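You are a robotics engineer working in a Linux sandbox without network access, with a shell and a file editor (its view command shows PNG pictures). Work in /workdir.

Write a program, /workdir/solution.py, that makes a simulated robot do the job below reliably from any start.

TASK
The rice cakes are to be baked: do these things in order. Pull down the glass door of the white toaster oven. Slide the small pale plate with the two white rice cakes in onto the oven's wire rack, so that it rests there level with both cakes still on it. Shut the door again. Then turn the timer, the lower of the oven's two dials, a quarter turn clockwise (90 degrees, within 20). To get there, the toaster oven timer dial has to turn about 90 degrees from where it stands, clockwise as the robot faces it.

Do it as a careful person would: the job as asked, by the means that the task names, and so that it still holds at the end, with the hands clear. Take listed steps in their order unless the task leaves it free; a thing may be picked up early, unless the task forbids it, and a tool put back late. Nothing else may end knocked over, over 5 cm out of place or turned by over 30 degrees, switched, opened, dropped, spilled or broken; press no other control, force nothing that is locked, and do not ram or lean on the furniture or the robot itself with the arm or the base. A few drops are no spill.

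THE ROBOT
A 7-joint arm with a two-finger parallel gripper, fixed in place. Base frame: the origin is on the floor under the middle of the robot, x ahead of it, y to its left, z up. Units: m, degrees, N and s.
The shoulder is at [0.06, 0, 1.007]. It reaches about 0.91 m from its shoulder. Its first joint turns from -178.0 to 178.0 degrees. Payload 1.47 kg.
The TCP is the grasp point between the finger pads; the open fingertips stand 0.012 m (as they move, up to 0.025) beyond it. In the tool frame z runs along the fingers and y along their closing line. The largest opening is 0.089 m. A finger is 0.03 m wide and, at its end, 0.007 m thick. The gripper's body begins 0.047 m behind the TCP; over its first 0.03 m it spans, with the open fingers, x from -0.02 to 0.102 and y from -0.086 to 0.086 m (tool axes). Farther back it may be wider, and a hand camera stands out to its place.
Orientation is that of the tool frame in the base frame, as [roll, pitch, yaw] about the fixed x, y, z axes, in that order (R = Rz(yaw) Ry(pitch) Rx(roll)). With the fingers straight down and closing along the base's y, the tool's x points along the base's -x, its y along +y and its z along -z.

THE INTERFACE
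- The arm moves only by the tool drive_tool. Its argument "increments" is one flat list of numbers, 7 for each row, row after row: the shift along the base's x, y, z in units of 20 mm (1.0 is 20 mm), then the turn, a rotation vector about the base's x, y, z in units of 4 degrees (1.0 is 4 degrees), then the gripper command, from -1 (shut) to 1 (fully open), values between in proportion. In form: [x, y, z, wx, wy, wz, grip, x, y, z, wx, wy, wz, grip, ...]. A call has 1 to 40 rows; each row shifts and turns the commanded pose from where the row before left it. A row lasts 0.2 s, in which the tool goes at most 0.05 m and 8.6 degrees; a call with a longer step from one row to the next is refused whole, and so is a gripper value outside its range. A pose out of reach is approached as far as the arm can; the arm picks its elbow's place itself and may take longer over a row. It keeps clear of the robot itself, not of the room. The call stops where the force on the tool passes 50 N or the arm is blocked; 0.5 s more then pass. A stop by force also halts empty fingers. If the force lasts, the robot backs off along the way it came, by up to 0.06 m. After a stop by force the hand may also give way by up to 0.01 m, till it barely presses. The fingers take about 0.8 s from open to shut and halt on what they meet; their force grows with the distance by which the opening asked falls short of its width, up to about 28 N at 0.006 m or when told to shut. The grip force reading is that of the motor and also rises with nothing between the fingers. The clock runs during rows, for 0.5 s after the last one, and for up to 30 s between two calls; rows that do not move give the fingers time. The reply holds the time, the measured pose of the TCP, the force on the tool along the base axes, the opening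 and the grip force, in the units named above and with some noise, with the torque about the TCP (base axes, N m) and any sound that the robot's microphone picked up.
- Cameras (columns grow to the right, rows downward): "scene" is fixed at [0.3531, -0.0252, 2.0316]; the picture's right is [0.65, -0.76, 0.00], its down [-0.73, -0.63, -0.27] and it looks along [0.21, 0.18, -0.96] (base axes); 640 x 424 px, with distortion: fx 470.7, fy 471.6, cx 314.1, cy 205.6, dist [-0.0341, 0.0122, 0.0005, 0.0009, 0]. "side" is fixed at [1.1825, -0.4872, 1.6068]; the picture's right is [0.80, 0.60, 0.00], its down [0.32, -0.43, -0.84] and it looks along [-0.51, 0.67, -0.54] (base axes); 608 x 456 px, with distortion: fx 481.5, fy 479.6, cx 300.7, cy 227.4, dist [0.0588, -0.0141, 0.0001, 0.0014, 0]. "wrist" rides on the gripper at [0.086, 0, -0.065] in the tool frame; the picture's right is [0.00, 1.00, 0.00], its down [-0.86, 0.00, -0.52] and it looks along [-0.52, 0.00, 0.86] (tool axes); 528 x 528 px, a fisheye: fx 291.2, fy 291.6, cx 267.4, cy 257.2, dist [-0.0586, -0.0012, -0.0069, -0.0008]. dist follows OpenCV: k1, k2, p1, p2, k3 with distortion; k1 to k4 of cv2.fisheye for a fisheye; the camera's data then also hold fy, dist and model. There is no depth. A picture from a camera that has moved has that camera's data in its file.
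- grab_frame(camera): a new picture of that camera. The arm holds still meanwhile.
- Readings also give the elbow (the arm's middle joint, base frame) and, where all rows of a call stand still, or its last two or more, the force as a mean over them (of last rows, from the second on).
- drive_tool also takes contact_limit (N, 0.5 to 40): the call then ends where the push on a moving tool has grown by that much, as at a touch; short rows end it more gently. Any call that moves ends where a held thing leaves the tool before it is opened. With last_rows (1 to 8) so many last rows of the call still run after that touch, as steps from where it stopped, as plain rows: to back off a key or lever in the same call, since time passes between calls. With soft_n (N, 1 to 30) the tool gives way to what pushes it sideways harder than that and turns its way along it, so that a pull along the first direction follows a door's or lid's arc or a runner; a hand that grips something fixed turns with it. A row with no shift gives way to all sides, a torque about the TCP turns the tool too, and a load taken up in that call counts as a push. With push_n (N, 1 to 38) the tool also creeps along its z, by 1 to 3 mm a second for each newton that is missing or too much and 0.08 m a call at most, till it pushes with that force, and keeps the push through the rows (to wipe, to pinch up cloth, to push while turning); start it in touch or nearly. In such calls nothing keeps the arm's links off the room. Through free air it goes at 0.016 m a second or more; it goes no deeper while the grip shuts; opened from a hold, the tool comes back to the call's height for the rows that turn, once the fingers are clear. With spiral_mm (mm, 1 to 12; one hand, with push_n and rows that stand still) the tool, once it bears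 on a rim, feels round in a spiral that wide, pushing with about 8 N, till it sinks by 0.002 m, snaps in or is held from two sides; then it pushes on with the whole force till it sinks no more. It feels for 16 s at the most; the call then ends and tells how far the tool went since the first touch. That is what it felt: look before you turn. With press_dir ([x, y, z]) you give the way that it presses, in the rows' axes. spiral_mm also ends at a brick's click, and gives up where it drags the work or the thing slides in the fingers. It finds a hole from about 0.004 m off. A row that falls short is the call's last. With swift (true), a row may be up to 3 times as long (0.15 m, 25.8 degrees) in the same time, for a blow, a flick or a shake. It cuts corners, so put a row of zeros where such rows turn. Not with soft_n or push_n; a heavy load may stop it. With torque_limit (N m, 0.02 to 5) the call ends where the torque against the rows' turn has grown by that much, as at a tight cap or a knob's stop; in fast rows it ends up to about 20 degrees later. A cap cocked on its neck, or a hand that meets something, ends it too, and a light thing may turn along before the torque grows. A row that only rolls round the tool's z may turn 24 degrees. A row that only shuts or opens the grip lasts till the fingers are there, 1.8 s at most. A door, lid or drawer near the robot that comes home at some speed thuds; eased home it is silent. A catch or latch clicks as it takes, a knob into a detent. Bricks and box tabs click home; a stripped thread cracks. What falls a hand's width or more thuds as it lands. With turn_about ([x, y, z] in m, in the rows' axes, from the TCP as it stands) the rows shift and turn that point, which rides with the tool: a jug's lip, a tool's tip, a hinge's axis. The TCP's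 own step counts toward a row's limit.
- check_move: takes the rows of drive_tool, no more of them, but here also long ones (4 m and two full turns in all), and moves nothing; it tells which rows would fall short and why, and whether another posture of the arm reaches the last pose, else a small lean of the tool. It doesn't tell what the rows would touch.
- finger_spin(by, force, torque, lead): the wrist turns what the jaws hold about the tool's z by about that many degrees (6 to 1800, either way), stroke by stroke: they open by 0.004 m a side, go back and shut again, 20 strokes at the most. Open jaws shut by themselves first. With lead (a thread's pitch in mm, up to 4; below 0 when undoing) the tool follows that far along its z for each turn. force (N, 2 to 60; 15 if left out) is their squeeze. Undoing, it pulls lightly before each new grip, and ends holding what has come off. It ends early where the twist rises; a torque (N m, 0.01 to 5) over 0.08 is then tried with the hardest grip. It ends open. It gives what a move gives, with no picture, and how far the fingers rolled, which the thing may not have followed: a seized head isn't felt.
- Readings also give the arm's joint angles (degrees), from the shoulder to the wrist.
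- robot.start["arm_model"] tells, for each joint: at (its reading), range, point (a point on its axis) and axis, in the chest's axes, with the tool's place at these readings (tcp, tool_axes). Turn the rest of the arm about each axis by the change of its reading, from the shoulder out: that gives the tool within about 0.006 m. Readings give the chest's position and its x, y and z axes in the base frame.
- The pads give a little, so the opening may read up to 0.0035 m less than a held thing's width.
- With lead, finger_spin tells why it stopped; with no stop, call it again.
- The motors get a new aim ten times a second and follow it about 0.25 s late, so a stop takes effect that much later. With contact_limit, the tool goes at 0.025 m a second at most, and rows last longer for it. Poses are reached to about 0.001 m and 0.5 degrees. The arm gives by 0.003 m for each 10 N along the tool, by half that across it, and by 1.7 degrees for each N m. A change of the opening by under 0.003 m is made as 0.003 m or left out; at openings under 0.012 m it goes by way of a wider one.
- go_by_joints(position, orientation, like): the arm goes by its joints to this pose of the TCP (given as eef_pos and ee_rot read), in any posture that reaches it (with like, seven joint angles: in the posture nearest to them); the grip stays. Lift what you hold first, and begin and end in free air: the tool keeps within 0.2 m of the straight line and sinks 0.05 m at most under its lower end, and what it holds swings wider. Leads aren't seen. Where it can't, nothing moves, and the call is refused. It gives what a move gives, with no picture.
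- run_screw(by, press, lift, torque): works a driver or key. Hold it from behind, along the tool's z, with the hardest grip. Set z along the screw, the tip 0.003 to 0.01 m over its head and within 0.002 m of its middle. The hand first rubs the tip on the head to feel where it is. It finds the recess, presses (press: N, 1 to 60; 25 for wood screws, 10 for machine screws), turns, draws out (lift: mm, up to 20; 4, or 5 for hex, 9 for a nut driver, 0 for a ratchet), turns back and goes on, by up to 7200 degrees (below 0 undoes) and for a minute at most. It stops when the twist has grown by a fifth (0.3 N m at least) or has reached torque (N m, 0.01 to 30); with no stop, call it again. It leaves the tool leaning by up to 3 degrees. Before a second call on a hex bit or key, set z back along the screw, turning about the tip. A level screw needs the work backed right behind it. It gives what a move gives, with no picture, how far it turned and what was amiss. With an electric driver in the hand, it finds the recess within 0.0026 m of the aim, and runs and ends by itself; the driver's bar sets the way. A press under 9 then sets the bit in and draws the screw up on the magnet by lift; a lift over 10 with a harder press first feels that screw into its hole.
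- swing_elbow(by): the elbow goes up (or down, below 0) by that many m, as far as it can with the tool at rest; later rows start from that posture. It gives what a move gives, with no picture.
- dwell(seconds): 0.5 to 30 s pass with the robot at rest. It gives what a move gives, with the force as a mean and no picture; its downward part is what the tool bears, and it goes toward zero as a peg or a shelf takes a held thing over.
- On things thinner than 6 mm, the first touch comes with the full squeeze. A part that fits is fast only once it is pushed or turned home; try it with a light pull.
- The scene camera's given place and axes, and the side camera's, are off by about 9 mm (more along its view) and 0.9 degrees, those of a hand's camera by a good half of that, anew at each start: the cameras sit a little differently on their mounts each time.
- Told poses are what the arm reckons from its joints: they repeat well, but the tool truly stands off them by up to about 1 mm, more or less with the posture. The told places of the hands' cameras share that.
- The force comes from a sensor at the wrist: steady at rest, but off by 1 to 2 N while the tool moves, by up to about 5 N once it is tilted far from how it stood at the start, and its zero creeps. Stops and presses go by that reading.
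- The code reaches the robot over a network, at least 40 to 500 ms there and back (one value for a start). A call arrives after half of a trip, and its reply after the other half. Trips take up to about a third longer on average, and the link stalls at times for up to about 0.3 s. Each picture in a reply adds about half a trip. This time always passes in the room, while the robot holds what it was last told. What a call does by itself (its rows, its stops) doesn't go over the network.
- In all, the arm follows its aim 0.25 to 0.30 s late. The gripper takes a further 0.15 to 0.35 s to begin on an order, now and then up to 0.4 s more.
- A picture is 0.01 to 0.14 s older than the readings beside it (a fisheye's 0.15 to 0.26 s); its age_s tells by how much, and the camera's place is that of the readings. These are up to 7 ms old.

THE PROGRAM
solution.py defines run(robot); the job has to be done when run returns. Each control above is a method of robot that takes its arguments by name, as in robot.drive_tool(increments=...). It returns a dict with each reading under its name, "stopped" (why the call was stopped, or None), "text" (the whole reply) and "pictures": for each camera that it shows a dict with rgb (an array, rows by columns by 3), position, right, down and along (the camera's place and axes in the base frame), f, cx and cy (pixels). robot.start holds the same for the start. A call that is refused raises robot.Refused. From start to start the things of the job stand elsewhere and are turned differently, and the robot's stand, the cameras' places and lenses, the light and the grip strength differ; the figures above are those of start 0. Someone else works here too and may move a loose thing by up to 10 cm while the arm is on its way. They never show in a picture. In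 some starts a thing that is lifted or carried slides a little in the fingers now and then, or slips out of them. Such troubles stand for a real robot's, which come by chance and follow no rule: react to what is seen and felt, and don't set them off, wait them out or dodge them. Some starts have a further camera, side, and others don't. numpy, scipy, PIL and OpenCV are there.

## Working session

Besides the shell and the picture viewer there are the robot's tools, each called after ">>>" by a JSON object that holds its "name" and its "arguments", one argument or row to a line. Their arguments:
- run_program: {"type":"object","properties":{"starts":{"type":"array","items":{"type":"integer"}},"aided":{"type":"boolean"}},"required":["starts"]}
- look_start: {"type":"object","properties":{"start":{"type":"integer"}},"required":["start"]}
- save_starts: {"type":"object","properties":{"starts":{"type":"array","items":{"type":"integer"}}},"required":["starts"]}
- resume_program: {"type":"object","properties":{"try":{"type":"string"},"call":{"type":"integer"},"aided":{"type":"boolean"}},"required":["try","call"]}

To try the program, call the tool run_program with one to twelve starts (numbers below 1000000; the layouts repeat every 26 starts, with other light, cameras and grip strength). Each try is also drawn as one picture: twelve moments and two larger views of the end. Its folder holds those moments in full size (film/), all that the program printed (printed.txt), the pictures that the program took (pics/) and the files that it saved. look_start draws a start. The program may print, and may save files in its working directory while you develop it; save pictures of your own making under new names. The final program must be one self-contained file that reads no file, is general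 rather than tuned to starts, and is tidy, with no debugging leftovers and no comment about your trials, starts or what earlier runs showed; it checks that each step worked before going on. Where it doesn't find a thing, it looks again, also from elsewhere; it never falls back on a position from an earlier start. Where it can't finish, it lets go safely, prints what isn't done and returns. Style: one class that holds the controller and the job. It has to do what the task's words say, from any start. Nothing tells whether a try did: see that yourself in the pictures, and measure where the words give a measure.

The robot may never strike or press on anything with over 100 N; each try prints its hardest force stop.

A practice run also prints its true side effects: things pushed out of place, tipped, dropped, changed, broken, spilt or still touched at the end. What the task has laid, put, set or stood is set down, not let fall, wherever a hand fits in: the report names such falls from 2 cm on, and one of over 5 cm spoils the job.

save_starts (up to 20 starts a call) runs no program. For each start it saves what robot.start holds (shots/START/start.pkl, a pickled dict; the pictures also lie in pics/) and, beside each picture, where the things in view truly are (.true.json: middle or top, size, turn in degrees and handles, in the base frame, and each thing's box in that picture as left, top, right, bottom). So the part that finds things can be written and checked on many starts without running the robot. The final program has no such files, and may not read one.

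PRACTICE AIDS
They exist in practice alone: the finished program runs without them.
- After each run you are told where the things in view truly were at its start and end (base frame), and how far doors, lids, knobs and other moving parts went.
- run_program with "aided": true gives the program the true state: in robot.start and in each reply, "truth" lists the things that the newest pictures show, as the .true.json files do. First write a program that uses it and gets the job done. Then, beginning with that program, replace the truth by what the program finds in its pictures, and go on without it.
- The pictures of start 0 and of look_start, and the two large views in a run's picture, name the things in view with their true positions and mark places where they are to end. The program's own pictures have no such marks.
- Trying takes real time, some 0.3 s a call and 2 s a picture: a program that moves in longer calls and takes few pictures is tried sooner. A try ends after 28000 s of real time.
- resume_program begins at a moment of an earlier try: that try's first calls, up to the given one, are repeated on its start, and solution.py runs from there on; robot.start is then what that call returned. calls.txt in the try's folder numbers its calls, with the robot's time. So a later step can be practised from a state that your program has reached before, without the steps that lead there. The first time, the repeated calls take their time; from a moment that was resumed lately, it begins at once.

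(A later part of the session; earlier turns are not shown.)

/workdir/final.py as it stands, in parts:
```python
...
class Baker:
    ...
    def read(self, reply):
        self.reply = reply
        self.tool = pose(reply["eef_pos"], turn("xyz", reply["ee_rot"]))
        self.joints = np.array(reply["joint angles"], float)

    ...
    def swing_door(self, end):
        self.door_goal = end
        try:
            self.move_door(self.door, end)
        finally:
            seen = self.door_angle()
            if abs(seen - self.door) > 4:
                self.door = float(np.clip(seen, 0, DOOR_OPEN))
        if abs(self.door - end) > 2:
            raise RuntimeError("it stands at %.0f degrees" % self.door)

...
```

```bash
cd /workdir; sed -n 916,980p final.py; echo ------; cat spy.py; echo ------; cat exp.py; echo -----; cat lg.sh; ls runs | tail -30
```

```text
    @staticmethod
    def dial_pose(way, angle, gap=0.0):
        """The tool astride the timer's ridge, with the fingertips that far from the dial's face."""
        pitch, roll = way
        return backed(pose(TIMER - gap * Y, turn("y", angle) @ facing(pitch, 0, roll)), FINGER_LENGTH)

    def dial_path(self, way, start, end):
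        before = shifted(self.dial_pose((way[0] + 10, way[1]), start, 0.08), 0.03 * Z)
        turning = [self.dial_pose(way, angle) for angle in np.linspace(start, end, 10)]
        return [before, self.dial_pose(way, start, 0.06), *turning, self.dial_pose(way, end, 0.06)]

    def timer_angle(self):
        """The clockwise angle of the timer's white mark from upright, seen from here or else from elsewhere."""
        for picture in chain([self.photo()], (picture for _, picture in self.looks(OVEN_VIEWS[3:]))):
            guesses = self.around((0.002, 0, 0.002, 0, 180, 0), 8000)
            place, _ = self.search([picture], TIMER_DIAL, pose(TIMER), guesses, (0.5, 0, 0.5, 0, 3000, 0),
                                   (0.0015, 0.0013, 0.0013))
            place, support = self.fit([picture], TIMER_DIAL, place, (0.002, 0, 0.002, 0, 10, 0), (3, 2))
            if support > 0.7:
                return (np.degrees(np.arctan2(place[0, 2], place[2, 2])) + 45) % 360 - 45
        raise RuntimeError("the timer's mark is not in sight")

    def face_timer(self):
        """Brings the open fingers before the timer's ridge, as it is thought to stand. Gives the way."""
        end = self.timer + TIMER_TURN if self.timer_goal is None else self.timer_goal
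        self.jaws(0.022)
        way = self.prepare([(pitch, roll) for pitch in (0, 15) for roll in (0, 180)],
                           lambda way: self.dial_path(way, self.timer, end))
        self.travel(self.dial_pose(way, self.timer, 0.06))
        return way

    def set_timer(self):
        """Turns the timer by its ridge till it stands a quarter turn from where it stood at first."""
        if self.timer_goal is None:
            self.face_timer()
            self.timer = self.timer_angle()
            self.timer_goal = self.timer + TIMER_TURN
        way = self.face_timer()
        start, end = self.timer, self.timer_goal
        self.travel(self.dial_pose(way, start, 0.03))
        try:
            self.move(self.dial_pose(way, start, -0.006), step=0.002, contact_limit=3)
            gap = self.dial_pose(way, start)[1, 3] - self.here[1, 3] + 0.002
            self.travel(self.dial_pose(way, start, gap))
            self.take("timer's ridge", 0.005, 0.013)
            self.travel(*[self.dial_pose(way, angle, gap) for angle in np.linspace(start, end, 10)], angle=4, settle=2)
        finally:
            self.jaws(0.022)
            self.move(shifted(self.here, -0.06 * Y), step=0.015)
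            self.timer = self.timer_angle()
        if abs(self.timer - end) > 8:
            raise RuntimeError("it stands %.0f degrees from its setting" % abs(self.timer - end))


def run(robot):
    Baker(robot).run()
------


import sys, pickle
np.set_printoptions(precision=1, suppress=True, linewidth=200)
LOG = open('log.txt', 'w')
def log(*a): print(*a, file=LOG, flush=True)
class Spy:
    def __init__(s, robot):
        s.r = robot; s.start = robot.start; s.Refused = robot.Refused; s.T = {}; s.b = None; s.n = 0; s.note(robot.start); s.shots = []
        if 'wrist' not in (s.start.get('pictures') or {}):
            s.start = dict(s.start); s.start['pictures'] = {}
            for cam in ('scene', 'wrist'):
                rep = robot.grab_frame(camera=cam); s.note(rep); s.start['pictures'].update(rep['pictures'])
    def note(s, rep):
        tr = rep.get('truth') or []
        s.fresh = tr
        for t in tr: s.T[t['name']] = t
    def __getattr__(s, name):
        def call(**kw):
            s.n += 1
            try: rep = getattr(s.r, name)(**kw)
            except s.Refused as e:
                log(s.n, 'REFUSED', name, e); raise
            s.note(rep)
            who = sys._getframe(1)
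            while who.f_code.co_name in ('move', 'travel', 'jaws', 'change_posture', 'prepare', 'in_reach', 'looks', 'photo', 'take', 'face_timer', 'carry', '<genexpr>', '<listcomp>') and who.f_back: who = who.f_back
            tag = f'{s.n} {who.f_code.co_name}:{name[:5]}'
            if name == 'grab_frame':
                log(tag, kw['camera'], s.state())
                if s.b is not None: s.shots.append(dict(n=s.n, who=who.f_code.co_name, camera=kw['camera'], picture=rep['pictures'][kw['camera']], truth=s.fresh, oven=s.b.oven, true_oven=s.true_oven(), mount=s.b.mount, mount_error=s.b.mount_error, tool=s.b.tool, opening=s.b.reply['opening'], hold=s.b.hold))
            elif name == 'dwell' and kw['seconds'] < 0.6: pass
            elif 'eef_pos' in rep and s.b is not None:
                O = s.b.oven; L = apply(np.linalg.inv(O), rep['eef_pos']) * 1000
                extra = [l for l in rep['text'].split('\n') if not l.startswith(('time', 'eef', 'ee_', 'wrist_f', 'ft_', 'opening', 'gripper', 'joint', 'elbow', 'chest', 'mean force', 'truth'))]
                dev = f" dev={np.abs(np.array(kw['like'])-rep['joint angles']).max():.0f}" if 'like' in kw else ''
                log(f"{tag} t={rep['time']} L={L} F={O[:3,:3].T@rep['wrist_force']} T={O[:3,:3].T@rep['ft_torque']*100} o={rep['opening']*1000:.1f} q={np.round(rep['joint angles']).astype(int).tolist()}{dev} {' '.join(extra)}")
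            elif name == 'check_move' and not rep['text'].startswith('every'): log(tag, rep['text'])
            return rep
        return call
    def true_oven(s):
        d = s.T.get('toaster oven door')
        if d is None: return None
        a = np.array(d['axis']); a /= np.linalg.norm(a)
        return pose([d['pivot'][0], d['pivot'][1], 0.85], np.array([a, [-a[1], a[0], 0], [0, 0, 1]]).T)
    def state(s):
        if s.true_oven() is None: return ''
        I = np.linalg.inv(s.true_oven()); out = []
        for t in s.fresh:
            if t['name'] == 'small plate': out.append(f"plate {apply(I, t['centre']) * 1000} tilt {t['tilt']}")
            if t['name'] == 'toaster oven door': out.append(f"door {t['now']}")
            if t['name'] == 'toaster oven timer dial': out.append(f"dial {t['now']}")
        return 'TRUE ' + ' '.join(out)
def show(P):
    s, r = between(np.eye(4), P); return f'{s*1000} {r}'
class Logged(Baker):
    def plan(s, path):
        r = super().plan(path); log('   plan', round(r[0], 2), len(r[1])); return r
    def prepare(s, ways, path_of):
        w = super().prepare(ways, path_of); log('   WAY', w); return w
    def search(s, *a, **k):
        r = super().search(*a, **k); log('   search', show(r[0]), 'score', round(r[1], 2)); return r
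    def fit(s, *a, **k):
        r = super().fit(*a, **k)
        if s.quiet is not None: s.quiet.append(r[1])
        else: log('   fit', show(r[0]), 'support', round(r[1], 2), sys._getframe(1).f_code.co_name)
        return r
    def find_oven(s):
        super().find_oven(); T = s.robot.true_oven()
        log('   OVEN err', show(np.linalg.inv(T) @ s.oven) if T is not None else show(s.oven), 'mount', show(s.mount_error))
    def check_hold(s):
        p, slip = super().check_hold(); log('   SLIP', round(slip * 1000, 1)); return p, slip
    def door_angle(s):
        s.quiet = []; a = super().door_angle(); q = max(s.quiet); s.quiet = None; log('   DOOR', round(a, 1), 'felt', round(s.door, 1), 'support', round(q, 2)); return a
    def timer_angle(s):
        a = super().timer_angle(); log('   TIMER', round(a, 1)); return a
    quiet = None
    def attempt(s, name, step):
        log('== ', name); ok = super().attempt(name, step); log('== ', name, ok); return ok
def run(robot):
    spy = Spy(robot); b = Logged(spy); spy.b = b
    try: b.run()
    finally: pickle.dump(dict(shots=spy.shots, start=spy.start), open('shots.pkl', 'wb'))
------
def fork(p, depth, roll=90):
    top, foot = np.array([0, -0.083, 0.0228]), np.array([0, -0.055, 0])
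    R = facing(p, 0, roll); along = R[:, 2]; up = turn("x", -p) @ Z
    gap = (top - foot) @ up
    return pose(top - gap / 2 * up + (depth - 0.024) * along, R), gap
def setup(robot, opening):
    spy = Spy(robot); b = Baker(spy); spy.b = b; b.oven = spy.true_oven(); b.door = b.door_goal = 88; I = np.linalg.inv(b.oven)
    b.grip = 2 * opening / 0.089 - 1
    def tell(tag, quiet=False):
        rep = b.reply
        spy.grab_frame(camera='wrist'); p = spy.T['small plate']; c = apply(I, p['centre'])
        cakes = [np.round((apply(I, t['centre']) - c) * 1000).astype(int).tolist() for t in spy.fresh if 'cake' in t['name']]
        (log if quiet else print)(tag, rep['time'], 'tcp', np.round(b.here[:3, 3] * 1000).astype(int), 'rel', np.round((c - b.here[:3, 3]) * 1000).astype(int), 'tilt', p['tilt'], 'o', round(rep['opening'] * 1000, 1), 'g', rep['gripper_force'], 'Fz', rep['wrist_force'][2], (rep['stopped'] or '')[:38])
        b.cakes = cakes; b.tilt = p['tilt']
        return c * (1, 1, 0)
    return spy, b, tell
-----
#!/bin/bash
# brief view of a log
sed -E 's/ T=\[[^]]*\]//; s/ q=\[[^]]*\]//' "$1/log.txt" | grep -v "go_by.*dev=[0-9] " | grep -v "^   plan" | cut -c1-${2:-150}
011_start16
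011_start3
011_start4
011_start5
011_start6
011_start8
011_start9
012_start0
013_start0
014_start0
014_start6
015_start0
016_start1
016_start13
016_start2
016_start3
016_start4
016_start8
017_start3
018_start3
019_start3
020_start4
021_start4
022_start4
023_start3
023_start4
023_start5
023_start6
023_start7
023_start9
```

```bash
cd /workdir; sed -i 's/if abs(seen - self.door) > 4:/if abs(seen - self.door) > 6:/' final.py && cat final.py spy.py > solution.py && python3 -c "import ast;ast.parse(open('solution.py').read())" && cat mg.py
```

```text
import sys,re,glob
for d in sys.argv[1:]:
    L=open(d+'/log.txt').read().split('\n'); out=[]; g=lambda p:[m for l in L for m in re.findall(p,l)]
    sup=lambda w:'/'.join(g(r'support ([\d.]+) '+w))
    Fm=max(max(abs(float(x)) for x in f.split()) for f in g(r' F=\[([^\]]*)\]'))
    print(d[5:],'oven',g(r'OVEN err \[([^\]]*)\]')[-1:],sup('find_oven').split('/')[-1],'door',g(r'DOOR (\S+) felt \S+ support (\S+)'),'\n   near',sup('plate_near'),'pinch',g(r'pinch_plate:drive.* o=([0-7]\.\d) '),'ways',[w.replace(' ','') for w in g(r'WAY \((-?\d+, (?:0|25), -?90)\)')],'\n   hold',sup('check_hold'),'slip',g(r'SLIP (\S+)'),'tilts',g(r'check_hold.*tilt (\d+)'),'rack',sup('check_rack'),g(r'check_rack:.*plate (\[.*\] tilt \d+)'),'timer',g(r'TIMER (\S+)'),sup('timer_angle'),'Fmax',Fm,'refused',len(g('REFUSED')),'fails',len(g(r'== .* False')))
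```

>>> {"name": "run_program", "arguments": {
  "starts": [0,1,2,8,13,16],
  "aided": true
}}

```text
start 0: the program ran to its end; ended at 220 s after 140 calls; force stops 0; side effects: none; picture: runs/024_start0/film.png
truly, at the start (base frame, m): toaster oven door middle [0.564, 0.336, 0.988], turned to -0.0 degrees (shut 0.0, open 88.0); small plate middle [0.951, 0.156, 0.862], turned -157.0 degrees; toaster oven timer dial middle [0.703, 0.178, 0.94], turned to 0.0 degrees (shut 0.0, open 270.0); bottle cap middle [0.403, 0.545, 1.045], turned -45.0 degrees; empty tea bottle middle [0.403, 0.545, 0.95], turned -45.0 degrees
truly, at the end (base frame, m): toaster oven door middle [0.564, 0.336, 0.988], turned to -0.0 degrees (shut 0.0, open 88.0); small plate middle [0.644, 0.421, 0.975], turned -156.0 degrees; toaster oven timer dial middle [0.703, 0.178, 0.94], turned to 91.0 degrees (shut 0.0, open 270.0); toaster oven temperature dial middle [0.703, 0.178, 1.035], turned to 0.0 degrees (shut 0.0, open 270.0); hard rice cake middle [0.625, 0.413, 0.975], turned -156.0 degrees; hard rice cake middle [0.667, 0.432, 0.975], turned -156.0 degrees; seasoning drawer middle [0.849, 0.256, 0.718], slid to 0.0 (shut 0.0, open 0.328)
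truly, parts that move: toaster oven door turns from 0 (shut) to 88 (open) degrees: -0 at the start, -0 to 88 on the way, -0 at the end; toaster oven timer dial turns from 0 (shut) to 270 (open) degrees: 0 at the start, 0 to 91.3 on the way, 91 at the end; toaster oven temperature dial turns from 0 (shut) to 270 (open) degrees: 0 at the start, 0 to 0 on the way, 0 at the end; seasoning drawer slides from 0 (shut) to 328 (open) mm: 0 at the start, 0 to 0 on the way, 0 at the end; kitchen timer minute key slides from 0 (shut) to 2 (open) mm: -0 at the start, -0 to -0 on the way, -0 at the end; rice cooker stop button slides from 0 (shut) to 2 (open) mm: -0 at the start, -0 to -0 on the way, -0 at the end; kitchen timer seconds key slides from 0 (shut) to 2 (open) mm: -0 at the start, -0 to -0 on the way, -0 at the end; lunch box drawer slides from 0 (shut) to 328 (open) mm: 0 at the start, 0 to 0 on the way, 0 at the end
The rice cakes are in the oven, the door is shut and the timer is set.

start 1: the program ran to its end; ended at 266 s after 167 calls; force stops 0; side effects: none; picture: runs/024_start1/film.png
truly, at the start (base frame, m): toaster oven door middle [0.564, 0.336, 0.988], turned to -0.0 degrees (shut 0.0, open 88.0); small plate middle [0.969, 0.119, 0.862], turned -78.0 degrees; toaster oven timer dial middle [0.703, 0.178, 0.94], turned to 0.0 degrees (shut 0.0, open 270.0)
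truly, at the end (base frame, m): toaster oven door middle [0.564, 0.336, 0.988], turned to -0.0 degrees (shut 0.0, open 88.0); small plate middle [0.647, 0.421, 0.975], turned -70.0 degrees; toaster oven timer dial middle [0.703, 0.178, 0.94], turned to 90.8 degrees (shut 0.0, open 270.0); toaster oven temperature dial middle [0.703, 0.178, 1.035], turned to 0.0 degrees (shut 0.0, open 270.0); hard rice cake middle [0.654, 0.401, 0.975], turned -70.0 degrees; hard rice cake middle [0.639, 0.444, 0.975], turned -71.0 degrees; seasoning drawer middle [0.849, 0.256, 0.718], slid to 0.0 (shut 0.0, open 0.328)
truly, parts that move: toaster oven door turns from 0 (shut) to 88 (open) degrees: -0 at the start, -0 to 88 on the way, -0 at the end; toaster oven timer dial turns from 0 (shut) to 270 (open) degrees: 0 at the start, 0 to 91.1 on the way, 90.8 at the end; toaster oven temperature dial turns from 0 (shut) to 270 (open) degrees: 0 at the start, 0 to 0 on the way, 0 at the end; seasoning drawer slides from 0 (shut) to 328 (open) mm: 0 at the start, 0 to 0 on the way, 0 at the end; kitchen timer minute key slides from 0 (shut) to 2 (open) mm: -0 at the start, -0 to -0 on the way, -0 at the end; rice cooker stop button slides from 0 (shut) to 2 (open) mm: -0 at the start, -0 to -0 on the way, -0 at the end; kitchen timer seconds key slides from 0 (shut) to 2 (open) mm: -0 at the start, -0 to -0 on the way, -0 at the end; lunch box drawer slides from 0 (shut) to 328 (open) mm: 0 at the start, 0 to 0 on the way, 0 at the end
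The rice cakes are in the oven, the door is shut and the timer is set.

start 2: the program ran to its end; ended at 217 s after 133 calls; force stops 0; side effects: none; picture: runs/024_start2/film.png
truly, at the start (base frame, m): toaster oven door middle [0.564, 0.336, 0.988], turned to -0.0 degrees (shut 0.0, open 88.0); small plate middle [0.899, 0.144, 0.862], turned -152.0 degrees; toaster oven timer dial middle [0.703, 0.178, 0.94], turned to 0.0 degrees (shut 0.0, open 270.0)
truly, at the end (base frame, m): toaster oven door middle [0.564, 0.336, 0.988], turned to -0.0 degrees (shut 0.0, open 88.0); small plate middle [0.643, 0.422, 0.975], turned -153.0 degrees; toaster oven timer dial middle [0.703, 0.178, 0.94], turned to 92.8 degrees (shut 0.0, open 270.0); toaster oven temperature dial middle [0.703, 0.178, 1.035], turned to 0.0 degrees (shut 0.0, open 270.0); hard rice cake middle [0.625, 0.413, 0.975], turned -153.0 degrees; hard rice cake middle [0.666, 0.433, 0.975], turned -154.0 degrees; seasoning drawer middle [0.849, 0.256, 0.718], slid to 0.0 (shut 0.0, open 0.328)
truly, parts that move: toaster oven door turns from 0 (shut) to 88 (open) degrees: -0 at the start, -0 to 88 on the way, -0 at the end; toaster oven timer dial turns from 0 (shut) to 270 (open) degrees: 0 at the start, 0 to 93.1 on the way, 92.8 at the end; toaster oven temperature dial turns from 0 (shut) to 270 (open) degrees: 0 at the start, 0 to 0 on the way, 0 at the end; seasoning drawer slides from 0 (shut) to 328 (open) mm: 0 at the start, 0 to 0 on the way, 0 at the end; kitchen timer minute key slides from 0 (shut) to 2 (open) mm: -0 at the start, -0 to -0 on the way, -0 at the end; snack drawer slides from 0 (shut) to 328 (open) mm: 0 at the start, 0 to 0 on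 the way, 0 at the end; dish dryer timer turns from 0 (shut) to 180 (open) degrees: 0 at the start, 0 to 0 on the way, 0 at the end; cloth drawer slides from 0 (shut) to 328 (open) mm: 0 at the start, 0 to 0 on the way, 0 at the end
The rice cakes are in the oven, the door is shut and the timer is set.

start 8: the program ran to its end; ended at 309 s after 162 calls; force stops 0; side effects: none; picture: runs/024_start8/film.png
truly, at the start (base frame, m): toaster oven door middle [0.548, -0.494, 0.988], turned to -0.0 degrees (shut 0.0, open 88.0); small plate middle [0.264, -0.895, 0.862], turned -57.0 degrees; toaster oven timer dial middle [0.39, -0.632, 0.94], turned to 0.0 degrees (shut 0.0, open 270.0)
truly, at the end (base frame, m): toaster oven door middle [0.548, -0.494, 0.988], turned to -0.0 degrees (shut 0.0, open 88.0); small plate middle [0.641, -0.58, 0.975], turned -42.0 degrees; toaster oven timer dial middle [0.39, -0.632, 0.94], turned to 90.0 degrees (shut 0.0, open 270.0); toaster oven temperature dial middle [0.39, -0.632, 1.035], turned to 0.0 degrees (shut 0.0, open 270.0); hard rice cake middle [0.629, -0.57, 0.975], turned -41.0 degrees; seasoning drawer middle [0.467, -0.778, 0.718], slid to 0.0 (shut 0.0, open 0.328); hard rice cake middle [0.66, -0.596, 0.975], turned -41.0 degrees
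truly, parts that move: toaster oven door turns from 0 (shut) to 88 (open) degrees: -0 at the start, -0 to 88 on the way, -0 at the end; toaster oven timer dial turns from 0 (shut) to 270 (open) degrees: 0 at the start, 0 to 90.5 on the way, 90 at the end; toaster oven temperature dial turns from 0 (shut) to 270 (open) degrees: 0 at the start, 0 to 0 on the way, 0 at the end; seasoning drawer slides from 0 (shut) to 328 (open) mm: 0 at the start, 0 to 0 on the way, 0 at the end; dish dryer timer turns from 0 (shut) to 180 (open) degrees: 0 at the start, 0 to 0 on the way, 0 at the end; cloth drawer slides from 0 (shut) to 328 (open) mm: 0 at the start, 0 to 0 on the way, 0 at the end; kitchen timer minute key slides from 0 (shut) to 2 (open) mm: -0 at the start, -0 to -0 on the way, -0 at the end; kitchen timer seconds key slides from 0 (shut) to 2 (open) mm: -0 at the start, -0 to -0 on the way, -0 at the end
The rice cakes are in the oven, the door is shut and the timer is set.

start 13: the program ran to its end; ended at 400 s after 222 calls; force stops 0; side effects: none; picture: runs/024_start13/film.png
truly, at the start (base frame, m): toaster oven door middle [0.352, 0.478, 0.988], turned to -0.0 degrees (shut 0.0, open 88.0); small plate middle [0.751, 0.263, 0.862], turned 112.0 degrees; toaster oven timer dial middle [0.491, 0.319, 0.94], turned to 0.0 degrees (shut 0.0, open 270.0); toaster oven temperature dial middle [0.491, 0.319, 1.035], turned to 0.0 degrees (shut 0.0, open 270.0)
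truly, at the end (base frame, m): toaster oven door middle [0.352, 0.478, 0.988], turned to -0.0 degrees (shut 0.0, open 88.0); small plate middle [0.433, 0.57, 0.975], turned 126.0 degrees; toaster oven timer dial middle [0.491, 0.319, 0.94], turned to 89.8 degrees (shut 0.0, open 270.0); toaster oven temperature dial middle [0.491, 0.319, 1.035], turned to 0.0 degrees (shut 0.0, open 270.0); hard rice cake middle [0.448, 0.551, 0.975], turned 126.0 degrees; hard rice cake middle [0.422, 0.588, 0.975], turned 126.0 degrees; seasoning drawer middle [0.637, 0.397, 0.718], slid to 0.0 (shut 0.0, open 0.328)
truly, parts that move: toaster oven door turns from 0 (shut) to 88 (open) degrees: -0 at the start, -0 to 88 on the way, -0 at the end; toaster oven timer dial turns from 0 (shut) to 270 (open) degrees: 0 at the start, 0 to 90.1 on the way, 89.8 at the end; toaster oven temperature dial turns from 0 (shut) to 270 (open) degrees: 0 at the start, 0 to 0 on the way, 0 at the end; dish dryer timer turns from 0 (shut) to 180 (open) degrees: 0 at the start, 0 to 0 on the way, 0 at the end; seasoning drawer slides from 0 (shut) to 328 (open) mm: 0 at the start, 0 to 0 on the way, 0 at the end; snack drawer slides from 0 (shut) to 328 (open) mm: 0 at the start, 0 to 0 on the way, 0 at the end; cloth drawer slides from 0 (shut) to 328 (open) mm: 0 at the start, 0 to 0 on the way, 0 at the end; kitchen timer minute key slides from 0 (shut) to 2 (open) mm: -0 at the start, -0 to -0 on the way, -0 at the end
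The rice cakes are in the oven, the door is shut and the timer is set.

start 16: the program ran to its end; ended at 273 s after 162 calls; force stops 0; side effects: none; picture: runs/024_start16/film.png
truly, at the start (base frame, m): toaster oven door middle [0.548, -0.494, 0.988], turned to -0.0 degrees (shut 0.0, open 88.0); small plate middle [0.401, -0.832, 0.862], turned 125.0 degrees; toaster oven timer dial middle [0.39, -0.632, 0.94], turned to 0.0 degrees (shut 0.0, open 270.0)
truly, at the end (base frame, m): toaster oven door middle [0.548, -0.494, 0.988], turned to -0.0 degrees (shut 0.0, open 88.0); small plate middle [0.636, -0.57, 0.975], turned 112.0 degrees; toaster oven timer dial middle [0.39, -0.632, 0.94], turned to 89.4 degrees (shut 0.0, open 270.0); toaster oven temperature dial middle [0.39, -0.632, 1.035], turned to 0.0 degrees (shut 0.0, open 270.0); hard rice cake middle [0.628, -0.552, 0.975], turned 112.0 degrees; hard rice cake middle [0.645, -0.594, 0.975], turned 112.0 degrees; seasoning drawer middle [0.467, -0.778, 0.718], slid to 0.0 (shut 0.0, open 0.328)
truly, parts that move: toaster oven door turns from 0 (shut) to 88 (open) degrees: -0 at the start, -0 to 88 on the way, -0 at the end; toaster oven timer dial turns from 0 (shut) to 270 (open) degrees: 0 at the start, 0 to 89.8 on the way, 89.4 at the end; toaster oven temperature dial turns from 0 (shut) to 270 (open) degrees: 0 at the start, 0 to 0 on the way, 0 at the end; seasoning drawer slides from 0 (shut) to 328 (open) mm: 0 at the start, 0 to 0 on the way, 0 at the end; kitchen timer minute key slides from 0 (shut) to 2 (open) mm: -0 at the start, -0 to -0 on the way, -0 at the end; snack drawer slides from 0 (shut) to 328 (open) mm: 0 at the start, 0 to 0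 on the way, 0 at the end; rice cooker stop button slides from 0 (shut) to 2 (open) mm: -0 at the start, -0 to -0 on the way, -0 at the end; kitchen timer seconds key slides from 0 (shut) to 2 (open) mm: -0 at the start, -0 to -0 on the way, -0 at the end
The rice cakes are in the oven, the door is shut and the timer is set.
```

```bash
cd /workdir; python3 mg.py runs/024_*; grep -n "seen - self.door" final.py
```

```text
024_start0 oven ['-0.1  0.  -0.3'] 0.97 door [('87.8', '1.0'), ('-0.3', '1.0')] 
   near 1.0/1.0/0.9 pinch ['3.2'] ways ['0,0,90'] 
   hold 0.78/0.98 slip ['4.6', '4.4'] tilts ['1', '1'] rack 0.79 ['[-42.4 116.  125. ] tilt 0'] timer ['0.3', '91.9'] 1.0/1.0 Fmax 12.9 refused 0 fails 0
024_start1 oven [' 0.1 -0.8 -0.8'] 0.97 door [('87.9', '1.0'), ('-0.3', '1.0')] 
   near 1.0/0.98/0.98/0.97/0.84/0.97/0.78 pinch ['4.0', '5.9', '3.3'] ways ['-13,0,90', '-26,0,90', '-13,0,90'] 
   hold 0.81/0.92 slip ['1.9', '2.8'] tilts ['3', '1'] rack 0.72 ['[-40.3 118.1 125. ] tilt 0'] timer ['-0.1', '91.1'] 1.0/1.0 Fmax 13.4 refused 0 fails 0
024_start13 oven ['-1.5  1.4 -0.2'] 0.97 door [('88.0', '1.0'), ('0.7', '0.86')] 
   near 1.0/1.0/1.0/0.97/0.98/0.98/1.0 pinch ['5.2', '5.6', '3.2'] ways ['0,0,90', '13,0,90', '-13,0,90'] 
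   hold 0.85/0.98 slip ['3.4', '13.0'] tilts ['0', '5'] rack 0.71 ['[-47.4 122.3 125. ] tilt 0'] timer ['-0.6', '89.5'] 0.94/1.0 Fmax 11.7 refused 0 fails 0
024_start16 oven [' 0.7 -0.2  0. '] 0.97 door [('87.8', '1.0'), ('-0.4', '1.0')] 
   near 1.0/1.0/0.96/1.0/0.92 pinch ['4.0', '3.2'] ways ['0,0,90', '13,0,90'] 
   hold 0.78/0.96 slip ['5.2', '5.7'] tilts ['2', '0'] rack 0.78 ['[-46.7 116.  125. ] tilt 0'] timer ['-1.2', '89.5'] 1.0/1.0 Fmax 7.1 refused 0 fails 0
024_start2 oven [' 0.6  0.1 -0.7'] 0.97 door [('87.8', '0.96'), ('-0.3', '1.0')] 
   near 1.0/1.0/0.98 pinch ['3.1'] ways ['0,0,90'] 
   hold 0.89/0.98 slip ['4.4', '5.3'] tilts ['1', '1'] rack 0.69 ['[-43.8 116.  125. ] tilt 0'] timer ['2.3', '93.3'] 0.94/0.97 Fmax 14.2 refused 0 fails 0
024_start8 oven [' 0.4 -0.5 -0.1'] 0.91 door [('88.5', '1.0'), ('0.8', '0.82')] 
   near 1.0/1.0/0.98/1.0/1.0 pinch ['4.1', '3.3'] ways ['0,0,90', '-13,0,90'] 
   hold 0.85/0.98 slip ['2.8', '33.3'] tilts ['1', '21'] rack 0.67 ['[-43.1 126.6 125. ] tilt 0'] timer ['-0.1', '89.9'] 1.0/1.0 Fmax 12.5 refused 0 fails 0
695:            if abs(seen - self.door) > 6:
```

View /workdir/runs/024_start8/film.png

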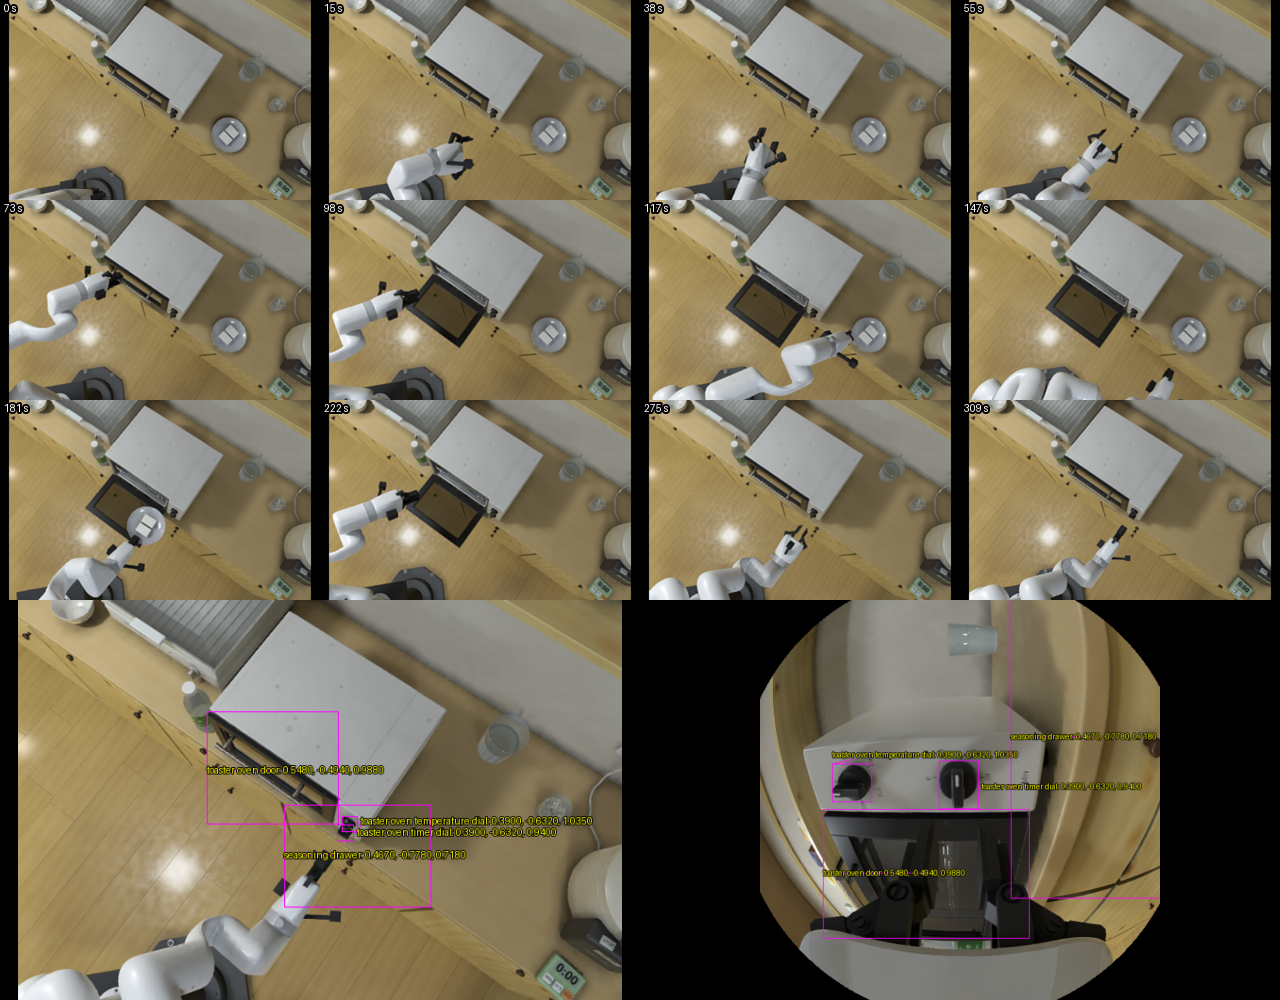

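```bash
cd /workdir; ./lg.sh runs/024_start8 170 | awk '/put the plate/{c++} c==1' | grep -v "search\|fit " | tail -32
```

```text
   WAY (0, 0, 90)
81 reach_plate:grab_ wrist TRUE door 88.0 plate [446.2  82.7  12. ] tilt 0 dial 0.0
82 reach_plate:drive t=132.3 L=[444.9 -36.7  53.3] F=[-0.1 -0.1 -0.2] o=20.4 
84 reach_plate:grab_ wrist TRUE door 88.0 plate [446.2  82.7  12. ] tilt 0 dial 0.0
85 pinch_plate:drive t=135.5 L=[443.8 -35.6  53.3] F=[-0.1 -0.2 -0.1] o=20.4 
86 pinch_plate:drive t=138.0 L=[444.   -4.5  30.1] F=[ 0.3 -0.1  1.1] o=20.0 
87 pinch_plate:drive t=139.7 L=[443.8  -3.8  32.3] F=[0.8 1.  3.2] o=4.1 
88 let_go:drive t=141.2 L=[444.3  -4.2  29.1] F=[ 0.2 -0.1 -0.2] o=14.1 
89 let_go:drive t=145.6 L=[443.2 -64.1  39.7] F=[-0.   0.1 -0.2] o=14.1 
90 let_go:drive t=147.4 L=[ 442.7 -144.   128.2] F=[ 0.2 -0.2 -0.1] o=14.1 
91 reach_plate:drive t=148.9 L=[ 442.8 -144.   128.2] F=[ 0.1  0.1 -0.1] o=20.0 
   WAY (-13, 0, 90)
95 reach_plate:grab_ wrist TRUE door 88.0 plate [444.8  82.7  12. ] tilt 0 dial 0.0
96 reach_plate:drive t=158.0 L=[417.4 -33.   53.3] F=[ 0.1 -0.4 -0.1] o=20.0 
98 reach_plate:grab_ wrist TRUE door 88.0 plate [444.8  82.7  12. ] tilt 0 dial 0.0
99 pinch_plate:drive t=161.2 L=[417.1 -33.   53.5] F=[ 0.2 -0.2 -0.1] o=20.0 
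100 pinch_plate:drive t=163.7 L=[424.7  -2.3  29.8] F=[ 0.  -0.1  0.8] o=19.6 
101 pinch_plate:drive t=165.2 L=[424.4  -2.1  30. ] F=[-0.4 -0.1  0.2] o=3.3 
102 carry_in:drive t=169.5 L=[433.3  -5.1 148.4] F=[ 0.1 -0.4 -3.4] o=3.3 
104 check_hold:grab_ wrist TRUE door 88.0 plate [454.7  79.9 132. ] tilt 1 dial 0.0
   SLIP 2.8
105 carry_in:drive t=181.4 L=[ 101.5 -212.   151.7] F=[-0.1 -0.4 -3.5] o=3.3 
106 carry_in:drive t=184.7 L=[ -42.7 -165.3  152.8] F=[-0.1 -0.3 -3.8] o=5.6 
108 check_hold:grab_ wrist TRUE door 88.0 plate [-40.3 -78.5 104. ] tilt 21 dial 0.0
   SLIP 33.3
109 carry_in:drive t=196.6 L=[-43.1 -27.2 150.4] F=[ 0.4 -0.4 -2.5] o=5.9 
110 carry_in:drive t=199.7 L=[-43.4  27.7 150.1] F=[ 0.4 -0.3 -3. ] o=5.9 
111 carry_in:drive t=203.9 L=[-44.   27.3 137.6] F=[ 0.1 -0.3  0.3] o=5.2 stopped in row 17: the force on the tool changed by as much as was asked; the commanded pose now
112 let_go:drive t=205.4 L=[-43.2  27.4 137.3] F=[ 0.1 -0.1 -0.1] o=14.1 
113 let_go:drive t=209.7 L=[-43.5 -32.9 147.9] F=[ 0.1 -0.1 -0.1] o=14.1 
114 let_go:drive t=211.4 L=[ -44.6 -113.3  236.1] F=[ 0.2 -0.2 -0.2] o=14.1 
116 check_rack:grab_ wrist TRUE door 88.0 plate [-43.1 126.6 125. ] tilt 0 dial 0.0
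```

>>> {"name": "run_program", "arguments": {
  "starts": [10,11,12,14,15,17,18,19],
  "aided": true
}}

```text
start 10: the program ran to its end; ended at 350 s after 227 calls; force stops 0; side effects: none; picture: runs/025_start10/film.png
truly, at the start (base frame, m): toaster oven door middle [0.564, 0.336, 0.988], turned to -0.0 degrees (shut 0.0, open 88.0); small plate middle [0.91, 0.059, 0.862], turned 141.0 degrees; toaster oven timer dial middle [0.703, 0.178, 0.94], turned to 0.0 degrees (shut 0.0, open 270.0)
truly, at the end (base frame, m): toaster oven door middle [0.564, 0.336, 0.988], turned to -0.0 degrees (shut 0.0, open 88.0); small plate middle [0.649, 0.428, 0.975], turned 167.0 degrees; toaster oven timer dial middle [0.703, 0.178, 0.94], turned to 92.4 degrees (shut 0.0, open 270.0); toaster oven temperature dial middle [0.703, 0.178, 1.035], turned to 0.0 degrees (shut 0.0, open 270.0); hard rice cake middle [0.676, 0.424, 0.975], turned 168.0 degrees; hard rice cake middle [0.639, 0.443, 0.975], turned 168.0 degrees; seasoning drawer middle [0.849, 0.256, 0.718], slid to 0.0 (shut 0.0, open 0.328)
truly, parts that move: toaster oven door turns from 0 (shut) to 88 (open) degrees: -0 at the start, -0 to 88 on the way, -0 at the end; toaster oven timer dial turns from 0 (shut) to 270 (open) degrees: 0 at the start, 0 to 92.7 on the way, 92.4 at the end; toaster oven temperature dial turns from 0 (shut) to 270 (open) degrees: 0 at the start, 0 to 0 on the way, 0 at the end; seasoning drawer slides from 0 (shut) to 328 (open) mm: 0 at the start, 0 to 0 on the way, 0 at the end; kitchen timer minute key slides from 0 (shut) to 2 (open) mm: -0 at the start, -0 to -0 on the way, -0 at the end; rice cooker stop button slides from 0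 (shut) to 2 (open) mm: -0 at the start, -0 to -0 on the way, -0 at the end; kitchen timer seconds key slides from 0 (shut) to 2 (open) mm: -0 at the start, -0 to -0 on the way, -0 at the end; kitchen timer start key slides from 0 (shut) to 2 (open) mm: -0 at the start, -0 to -0 on the way, -0 at the end
Could not put the plate on the rack: the plate has shifted in the fingers.
The rice cakes are in the oven, the door is shut and the timer is set.

start 11: the program ran to its end; ended at 240 s after 153 calls; force stops 0; side effects: none; picture: runs/025_start11/film.png
truly, at the start (base frame, m): toaster oven door middle [0.564, 0.336, 0.988], turned to -0.0 degrees (shut 0.0, open 88.0); small plate middle [0.941, 0.058, 0.862], turned 23.0 degrees; toaster oven timer dial middle [0.703, 0.178, 0.94], turned to 0.0 degrees (shut 0.0, open 270.0)
truly, at the end (base frame, m): toaster oven door middle [0.564, 0.336, 0.988], turned to -0.0 degrees (shut 0.0, open 88.0); small plate middle [0.644, 0.427, 0.975], turned 39.0 degrees; toaster oven timer dial middle [0.703, 0.178, 0.94], turned to 90.5 degrees (shut 0.0, open 270.0); toaster oven temperature dial middle [0.703, 0.178, 1.035], turned to 0.0 degrees (shut 0.0, open 270.0); hard rice cake middle [0.625, 0.412, 0.975], turned 39.0 degrees; hard rice cake middle [0.661, 0.442, 0.975], turned 39.0 degrees; seasoning drawer middle [0.849, 0.256, 0.718], slid to 0.0 (shut 0.0, open 0.328)
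truly, parts that move: toaster oven door turns from 0 (shut) to 88 (open) degrees: -0 at the start, -0 to 88 on the way, -0 at the end; toaster oven timer dial turns from 0 (shut) to 270 (open) degrees: 0 at the start, 0 to 90.9 on the way, 90.5 at the end; toaster oven temperature dial turns from 0 (shut) to 270 (open) degrees: 0 at the start, 0 to 0 on the way, 0 at the end; seasoning drawer slides from 0 (shut) to 328 (open) mm: 0 at the start, 0 to 0 on the way, 0 at the end; kitchen timer minute key slides from 0 (shut) to 2 (open) mm: -0 at the start, -0 to -0 on the way, -0 at the end; rice cooker stop button slides from 0 (shut) to 2 (open) mm: -0 at the start, -0 to -0 on the way, -0 at the end; kitchen timer seconds key slides from 0 (shut) to 2 (open) mm: -0 at the start, -0 to -0 on the way, -0 at the end; lunch box drawer slides from 0 (shut) to 328 (open) mm: 0 at the start, 0 to 0 on the way, 0 at the end
The rice cakes are in the oven, the door is shut and the timer is set.

start 12: the program ran to its end; ended at 260 s after 163 calls; force stops 0; side effects: none; picture: runs/025_start12/film.png
truly, at the start (base frame, m): toaster oven door middle [0.548, -0.494, 0.988], turned to -0.0 degrees (shut 0.0, open 88.0); small plate middle [0.322, -0.825, 0.862], turned 128.0 degrees; toaster oven timer dial middle [0.39, -0.632, 0.94], turned to 0.0 degrees (shut 0.0, open 270.0)
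truly, at the end (base frame, m): toaster oven door middle [0.548, -0.494, 0.988], turned to -0.0 degrees (shut 0.0, open 88.0); small plate middle [0.633, -0.571, 0.975], turned 115.0 degrees; toaster oven timer dial middle [0.39, -0.632, 0.94], turned to 91.5 degrees (shut 0.0, open 270.0); toaster oven temperature dial middle [0.39, -0.632, 1.035], turned to 0.0 degrees (shut 0.0, open 270.0); hard rice cake middle [0.624, -0.553, 0.975], turned 116.0 degrees; hard rice cake middle [0.644, -0.594, 0.975], turned 116.0 degrees; seasoning drawer middle [0.467, -0.778, 0.718], slid to 0.0 (shut 0.0, open 0.328)
truly, parts that move: toaster oven door turns from 0 (shut) to 88 (open) degrees: -0 at the start, -0 to 88 on the way, -0 at the end; toaster oven timer dial turns from 0 (shut) to 270 (open) degrees: 0 at the start, 0 to 91.8 on the way, 91.5 at the end; toaster oven temperature dial turns from 0 (shut) to 270 (open) degrees: 0 at the start, 0 to 0 on the way, 0 at the end; seasoning drawer slides from 0 (shut) to 328 (open) mm: 0 at the start, 0 to 0 on the way, 0 at the end; dish dryer timer turns from 0 (shut) to 180 (open) degrees: 0 at the start, 0 to 0 on the way, 0 at the end; cloth drawer slides from 0 (shut) to 328 (open) mm: 0 at the start, 0 to 0 on the way, 0 at the end; kitchen timer minute key slides from 0 (shut) to 2 (open) mm: -0 at the start, -0 to -0 on the way, -0 at the end; kitchen timer seconds key slides from 0 (shut) to 2 (open) mm: -0 at the start, -0 to -0 on the way, -0 at the end
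The rice cakes are in the oven, the door is shut and the timer is set.

start 14: the program ran to its end; ended at 342 s after 205 calls; force stops 0; side effects: none; picture: runs/025_start14/film.png
truly, at the start (base frame, m): toaster oven door middle [0.352, 0.478, 0.988], turned to -0.0 degrees (shut 0.0, open 88.0); small plate middle [0.755, 0.268, 0.862], turned 106.0 degrees; toaster oven timer dial middle [0.491, 0.319, 0.94], turned to 0.0 degrees (shut 0.0, open 270.0); toaster oven temperature dial middle [0.491, 0.319, 1.035], turned to 0.0 degrees (shut 0.0, open 270.0)
truly, at the end (base frame, m): toaster oven door middle [0.352, 0.478, 0.988], turned to -0.0 degrees (shut 0.0, open 88.0); small plate middle [0.433, 0.572, 0.975], turned 94.0 degrees; toaster oven timer dial middle [0.491, 0.319, 0.94], turned to 91.1 degrees (shut 0.0, open 270.0); toaster oven temperature dial middle [0.491, 0.319, 1.035], turned to 0.0 degrees (shut 0.0, open 270.0); hard rice cake middle [0.435, 0.548, 0.975], turned 95.0 degrees; seasoning drawer middle [0.637, 0.397, 0.718], slid to 0.0 (shut 0.0, open 0.328); hard rice cake middle [0.432, 0.593, 0.975], turned 94.0 degrees
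truly, parts that move: toaster oven door turns from 0 (shut) to 88 (open) degrees: -0 at the start, -0 to 88 on the way, -0 at the end; toaster oven timer dial turns from 0 (shut) to 270 (open) degrees: 0 at the start, 0 to 91.4 on the way, 91.1 at the end; toaster oven temperature dial turns from 0 (shut) to 270 (open) degrees: 0 at the start, 0 to 0 on the way, 0 at the end; seasoning drawer slides from 0 (shut) to 328 (open) mm: 0 at the start, 0 to 0 on the way, 0 at the end; dish dryer timer turns from 0 (shut) to 180 (open) degrees: 0 at the start, 0 to 0 on the way, 0 at the end; cloth drawer slides from 0 (shut) to 328 (open) mm: 0 at the start, 0 to 0 on the way, 0 at the end; rice cooker stop button slides from 0 (shut) to 2 (open) mm: -0 at the start, -0 to -0 on the way, -0 at the end; rice cooker start button slides from 0 (shut) to 2 (open) mm: -0 at the start, -0 to -0 on the way, -0 at the end
The rice cakes are in the oven, the door is shut and the timer is set.

start 15: the program ran to its end; ended at 291 s after 155 calls; force stops 0; side effects: none; picture: runs/025_start15/film.png
truly, at the start (base frame, m): toaster oven door middle [0.564, 0.336, 0.988], turned to -0.0 degrees (shut 0.0, open 88.0); small plate middle [0.922, 0.17, 0.862], turned 22.0 degrees; toaster oven timer dial middle [0.703, 0.178, 0.94], turned to 0.0 degrees (shut 0.0, open 270.0)
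truly, at the end (base frame, m): toaster oven door middle [0.564, 0.336, 0.988], turned to -0.0 degrees (shut 0.0, open 88.0); small plate middle [0.648, 0.419, 0.975], turned 37.0 degrees; toaster oven timer dial middle [0.703, 0.178, 0.94], turned to 89.8 degrees (shut 0.0, open 270.0); toaster oven temperature dial middle [0.703, 0.178, 1.035], turned to 0.0 degrees (shut 0.0, open 270.0); hard rice cake middle [0.629, 0.404, 0.975], turned 37.0 degrees; hard rice cake middle [0.666, 0.432, 0.975], turned 37.0 degrees; seasoning drawer middle [0.849, 0.256, 0.718], slid to 0.0 (shut 0.0, open 0.328)
truly, parts that move: toaster oven door turns from 0 (shut) to 88 (open) degrees: -0 at the start, -0 to 88 on the way, -0 at the end; toaster oven timer dial turns from 0 (shut) to 270 (open) degrees: 0 at the start, 0 to 90.2 on the way, 89.8 at the end; toaster oven temperature dial turns from 0 (shut) to 270 (open) degrees: 0 at the start, 0 to 0 on the way, 0 at the end; seasoning drawer slides from 0 (shut) to 328 (open) mm: 0 at the start, 0 to 0 on the way, 0 at the end; kitchen timer minute key slides from 0 (shut) to 2 (open) mm: -0 at the start, -0 to -0 on the way, -0 at the end; rice cooker stop button slides from 0 (shut) to 2 (open) mm: -0 at the start, -0 to -0 on the way, -0 at the end; snack drawer slides from 0 (shut) to 328 (open) mm: 0 at the start, 0 to 0 on the way, 0 at the end; dish dryer timer turns from 0 (shut) to 180 (open) degrees: 0 at the start, 0 to 0 on the way, 0 at the end
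The rice cakes are in the oven, the door is shut and the timer is set.

start 17: the program ran to its end; ended at 307 s after 194 calls; force stops 0; side effects: none; picture: runs/025_start17/film.png
truly, at the start (base frame, m): toaster oven door middle [0.352, 0.478, 0.988], turned to -0.0 degrees (shut 0.0, open 88.0); small plate middle [0.684, 0.256, 0.862], turned -80.0 degrees; toaster oven timer dial middle [0.491, 0.319, 0.94], turned to 0.0 degrees (shut 0.0, open 270.0); toaster oven temperature dial middle [0.491, 0.319, 1.035], turned to 0.0 degrees (shut 0.0, open 270.0)
truly, at the end (base frame, m): toaster oven door middle [0.352, 0.478, 0.988], turned to -0.0 degrees (shut 0.0, open 88.0); small plate middle [0.435, 0.561, 0.975], turned -78.0 degrees; toaster oven timer dial middle [0.491, 0.319, 0.94], turned to 91.1 degrees (shut 0.0, open 270.0); toaster oven temperature dial middle [0.491, 0.319, 1.035], turned to 0.0 degrees (shut 0.0, open 270.0); hard rice cake middle [0.439, 0.541, 0.975], turned -78.0 degrees; hard rice cake middle [0.43, 0.586, 0.975], turned -78.0 degrees; seasoning drawer middle [0.637, 0.397, 0.718], slid to 0.0 (shut 0.0, open 0.328)
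truly, parts that move: toaster oven door turns from 0 (shut) to 88 (open) degrees: -0 at the start, -0 to 88 on the way, -0 at the end; toaster oven timer dial turns from 0 (shut) to 270 (open) degrees: 0 at the start, 0 to 91.4 on the way, 91.1 at the end; toaster oven temperature dial turns from 0 (shut) to 270 (open) degrees: 0 at the start, 0 to 0 on the way, 0 at the end; seasoning drawer slides from 0 (shut) to 328 (open) mm: 0 at the start, 0 to 0 on the way, 0 at the end; dish dryer timer turns from 0 (shut) to 180 (open) degrees: 0 at the start, 0 to 0 on the way, 0 at the end; cloth drawer slides from 0 (shut) to 328 (open) mm: 0 at the start, 0 to 0 on the way, 0 at the end; kitchen timer minute key slides from 0 (shut) to 2 (open) mm: -0 at the start, -0 to -0 on the way, -0 at the end; kitchen timer seconds key slides from 0 (shut) to 2 (open) mm: -0 at the start, -0 to -0 on the way, -0 at the end
The rice cakes are in the oven, the door is shut and the timer is set.

start 18: the program ran to its end; ended at 259 s after 161 calls; force stops 0; side effects: none; picture: runs/025_start18/film.png
truly, at the start (base frame, m): toaster oven door middle [0.548, -0.494, 0.988], turned to -0.0 degrees (shut 0.0, open 88.0); small plate middle [0.267, -0.89, 0.862], turned 14.0 degrees; toaster oven timer dial middle [0.39, -0.632, 0.94], turned to 0.0 degrees (shut 0.0, open 270.0)
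truly, at the end (base frame, m): toaster oven door middle [0.548, -0.494, 0.988], turned to -0.0 degrees (shut 0.0, open 88.0); small plate middle [0.632, -0.579, 0.975], turned 29.0 degrees; toaster oven timer dial middle [0.39, -0.632, 0.94], turned to 90.3 degrees (shut 0.0, open 270.0); toaster oven temperature dial middle [0.39, -0.632, 1.035], turned to 0.0 degrees (shut 0.0, open 270.0); hard rice cake middle [0.61, -0.592, 0.975], turned 29.0 degrees; hard rice cake middle [0.651, -0.57, 0.975], turned 29.0 degrees; seasoning drawer middle [0.467, -0.778, 0.718], slid to 0.0 (shut 0.0, open 0.328)
truly, parts that move: toaster oven door turns from 0 (shut) to 88 (open) degrees: -0 at the start, -0 to 88 on the way, -0 at the end; toaster oven timer dial turns from 0 (shut) to 270 (open) degrees: 0 at the start, 0 to 90.6 on the way, 90.3 at the end; toaster oven temperature dial turns from 0 (shut) to 270 (open) degrees: 0 at the start, 0 to 0 on the way, 0 at the end; seasoning drawer slides from 0 (shut) to 328 (open) mm: 0 at the start, 0 to 0 on the way, 0 at the end; kitchen timer minute key slides from 0 (shut) to 2 (open) mm: -0 at the start, -0 to -0 on the way, -0 at the end; kitchen timer seconds key slides from 0 (shut) to 2 (open) mm: -0 at the start, -0 to -0 on the way, -0 at the end; rice cooker stop button slides from 0 (shut) to 2 (open) mm: -0 at the start, -0 to -0 on the way, -0 at the end; kitchen timer start key slides from 0 (shut) to 2 (open) mm: -0 at the start, -0 to -0 on the way, -0 at the end
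The rice cakes are in the oven, the door is shut and the timer is set.

start 19: the program ran to its end; ended at 242 s after 142 calls; force stops 0; side effects: none; picture: runs/025_start19/film.png
truly, at the start (base frame, m): toaster oven door middle [0.564, 0.336, 0.988], turned to -0.0 degrees (shut 0.0, open 88.0); small plate middle [0.859, 0.143, 0.862], turned 85.0 degrees; toaster oven timer dial middle [0.703, 0.178, 0.94], turned to 0.0 degrees (shut 0.0, open 270.0); bottle cap middle [0.403, 0.544, 1.045], turned -45.0 degrees; toaster oven temperature dial middle [0.703, 0.178, 1.035], turned to 0.0 degrees (shut 0.0, open 270.0)
truly, at the end (base frame, m): toaster oven door middle [0.564, 0.336, 0.988], turned to -0.0 degrees (shut 0.0, open 88.0); small plate middle [0.647, 0.427, 0.975], turned 85.0 degrees; toaster oven timer dial middle [0.703, 0.178, 0.94], turned to 90.5 degrees (shut 0.0, open 270.0); toaster oven temperature dial middle [0.703, 0.178, 1.035], turned to 0.0 degrees (shut 0.0, open 270.0); hard rice cake middle [0.645, 0.402, 0.975], turned 85.0 degrees; seasoning drawer middle [0.849, 0.255, 0.718], slid to 0.0 (shut 0.0, open 0.328); hard rice cake middle [0.649, 0.448, 0.975], turned 85.0 degrees
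truly, parts that move: toaster oven door turns from 0 (shut) to 88 (open) degrees: -0 at the start, -0 to 88 on the way, -0 at the end; toaster oven timer dial turns from 0 (shut) to 270 (open) degrees: 0 at the start, 0 to 91 on the way, 90.5 at the end; toaster oven temperature dial turns from 0 (shut) to 270 (open) degrees: 0 at the start, 0 to 0 on the way, 0 at the end; seasoning drawer slides from 0 (shut) to 328 (open) mm: 0 at the start, 0 to 0 on the way, 0 at the end; kitchen timer minute key slides from 0 (shut) to 2 (open) mm: -0 at the start, -0 to -0 on the way, -0 at the end; snack drawer slides from 0 (shut) to 328 (open) mm: 0 at the start, 0 to 0 on the way, 0 at the end; dish dryer timer turns from 0 (shut) to 180 (open) degrees: 0 at the start, 0 to 0 on the way, 0 at the end; cloth drawer slides from 0 (shut) to 328 (open) mm: 0 at the start, 0 to 0 on the way, 0 at the end
The rice cakes are in the oven, the door is shut and the timer is set.
```

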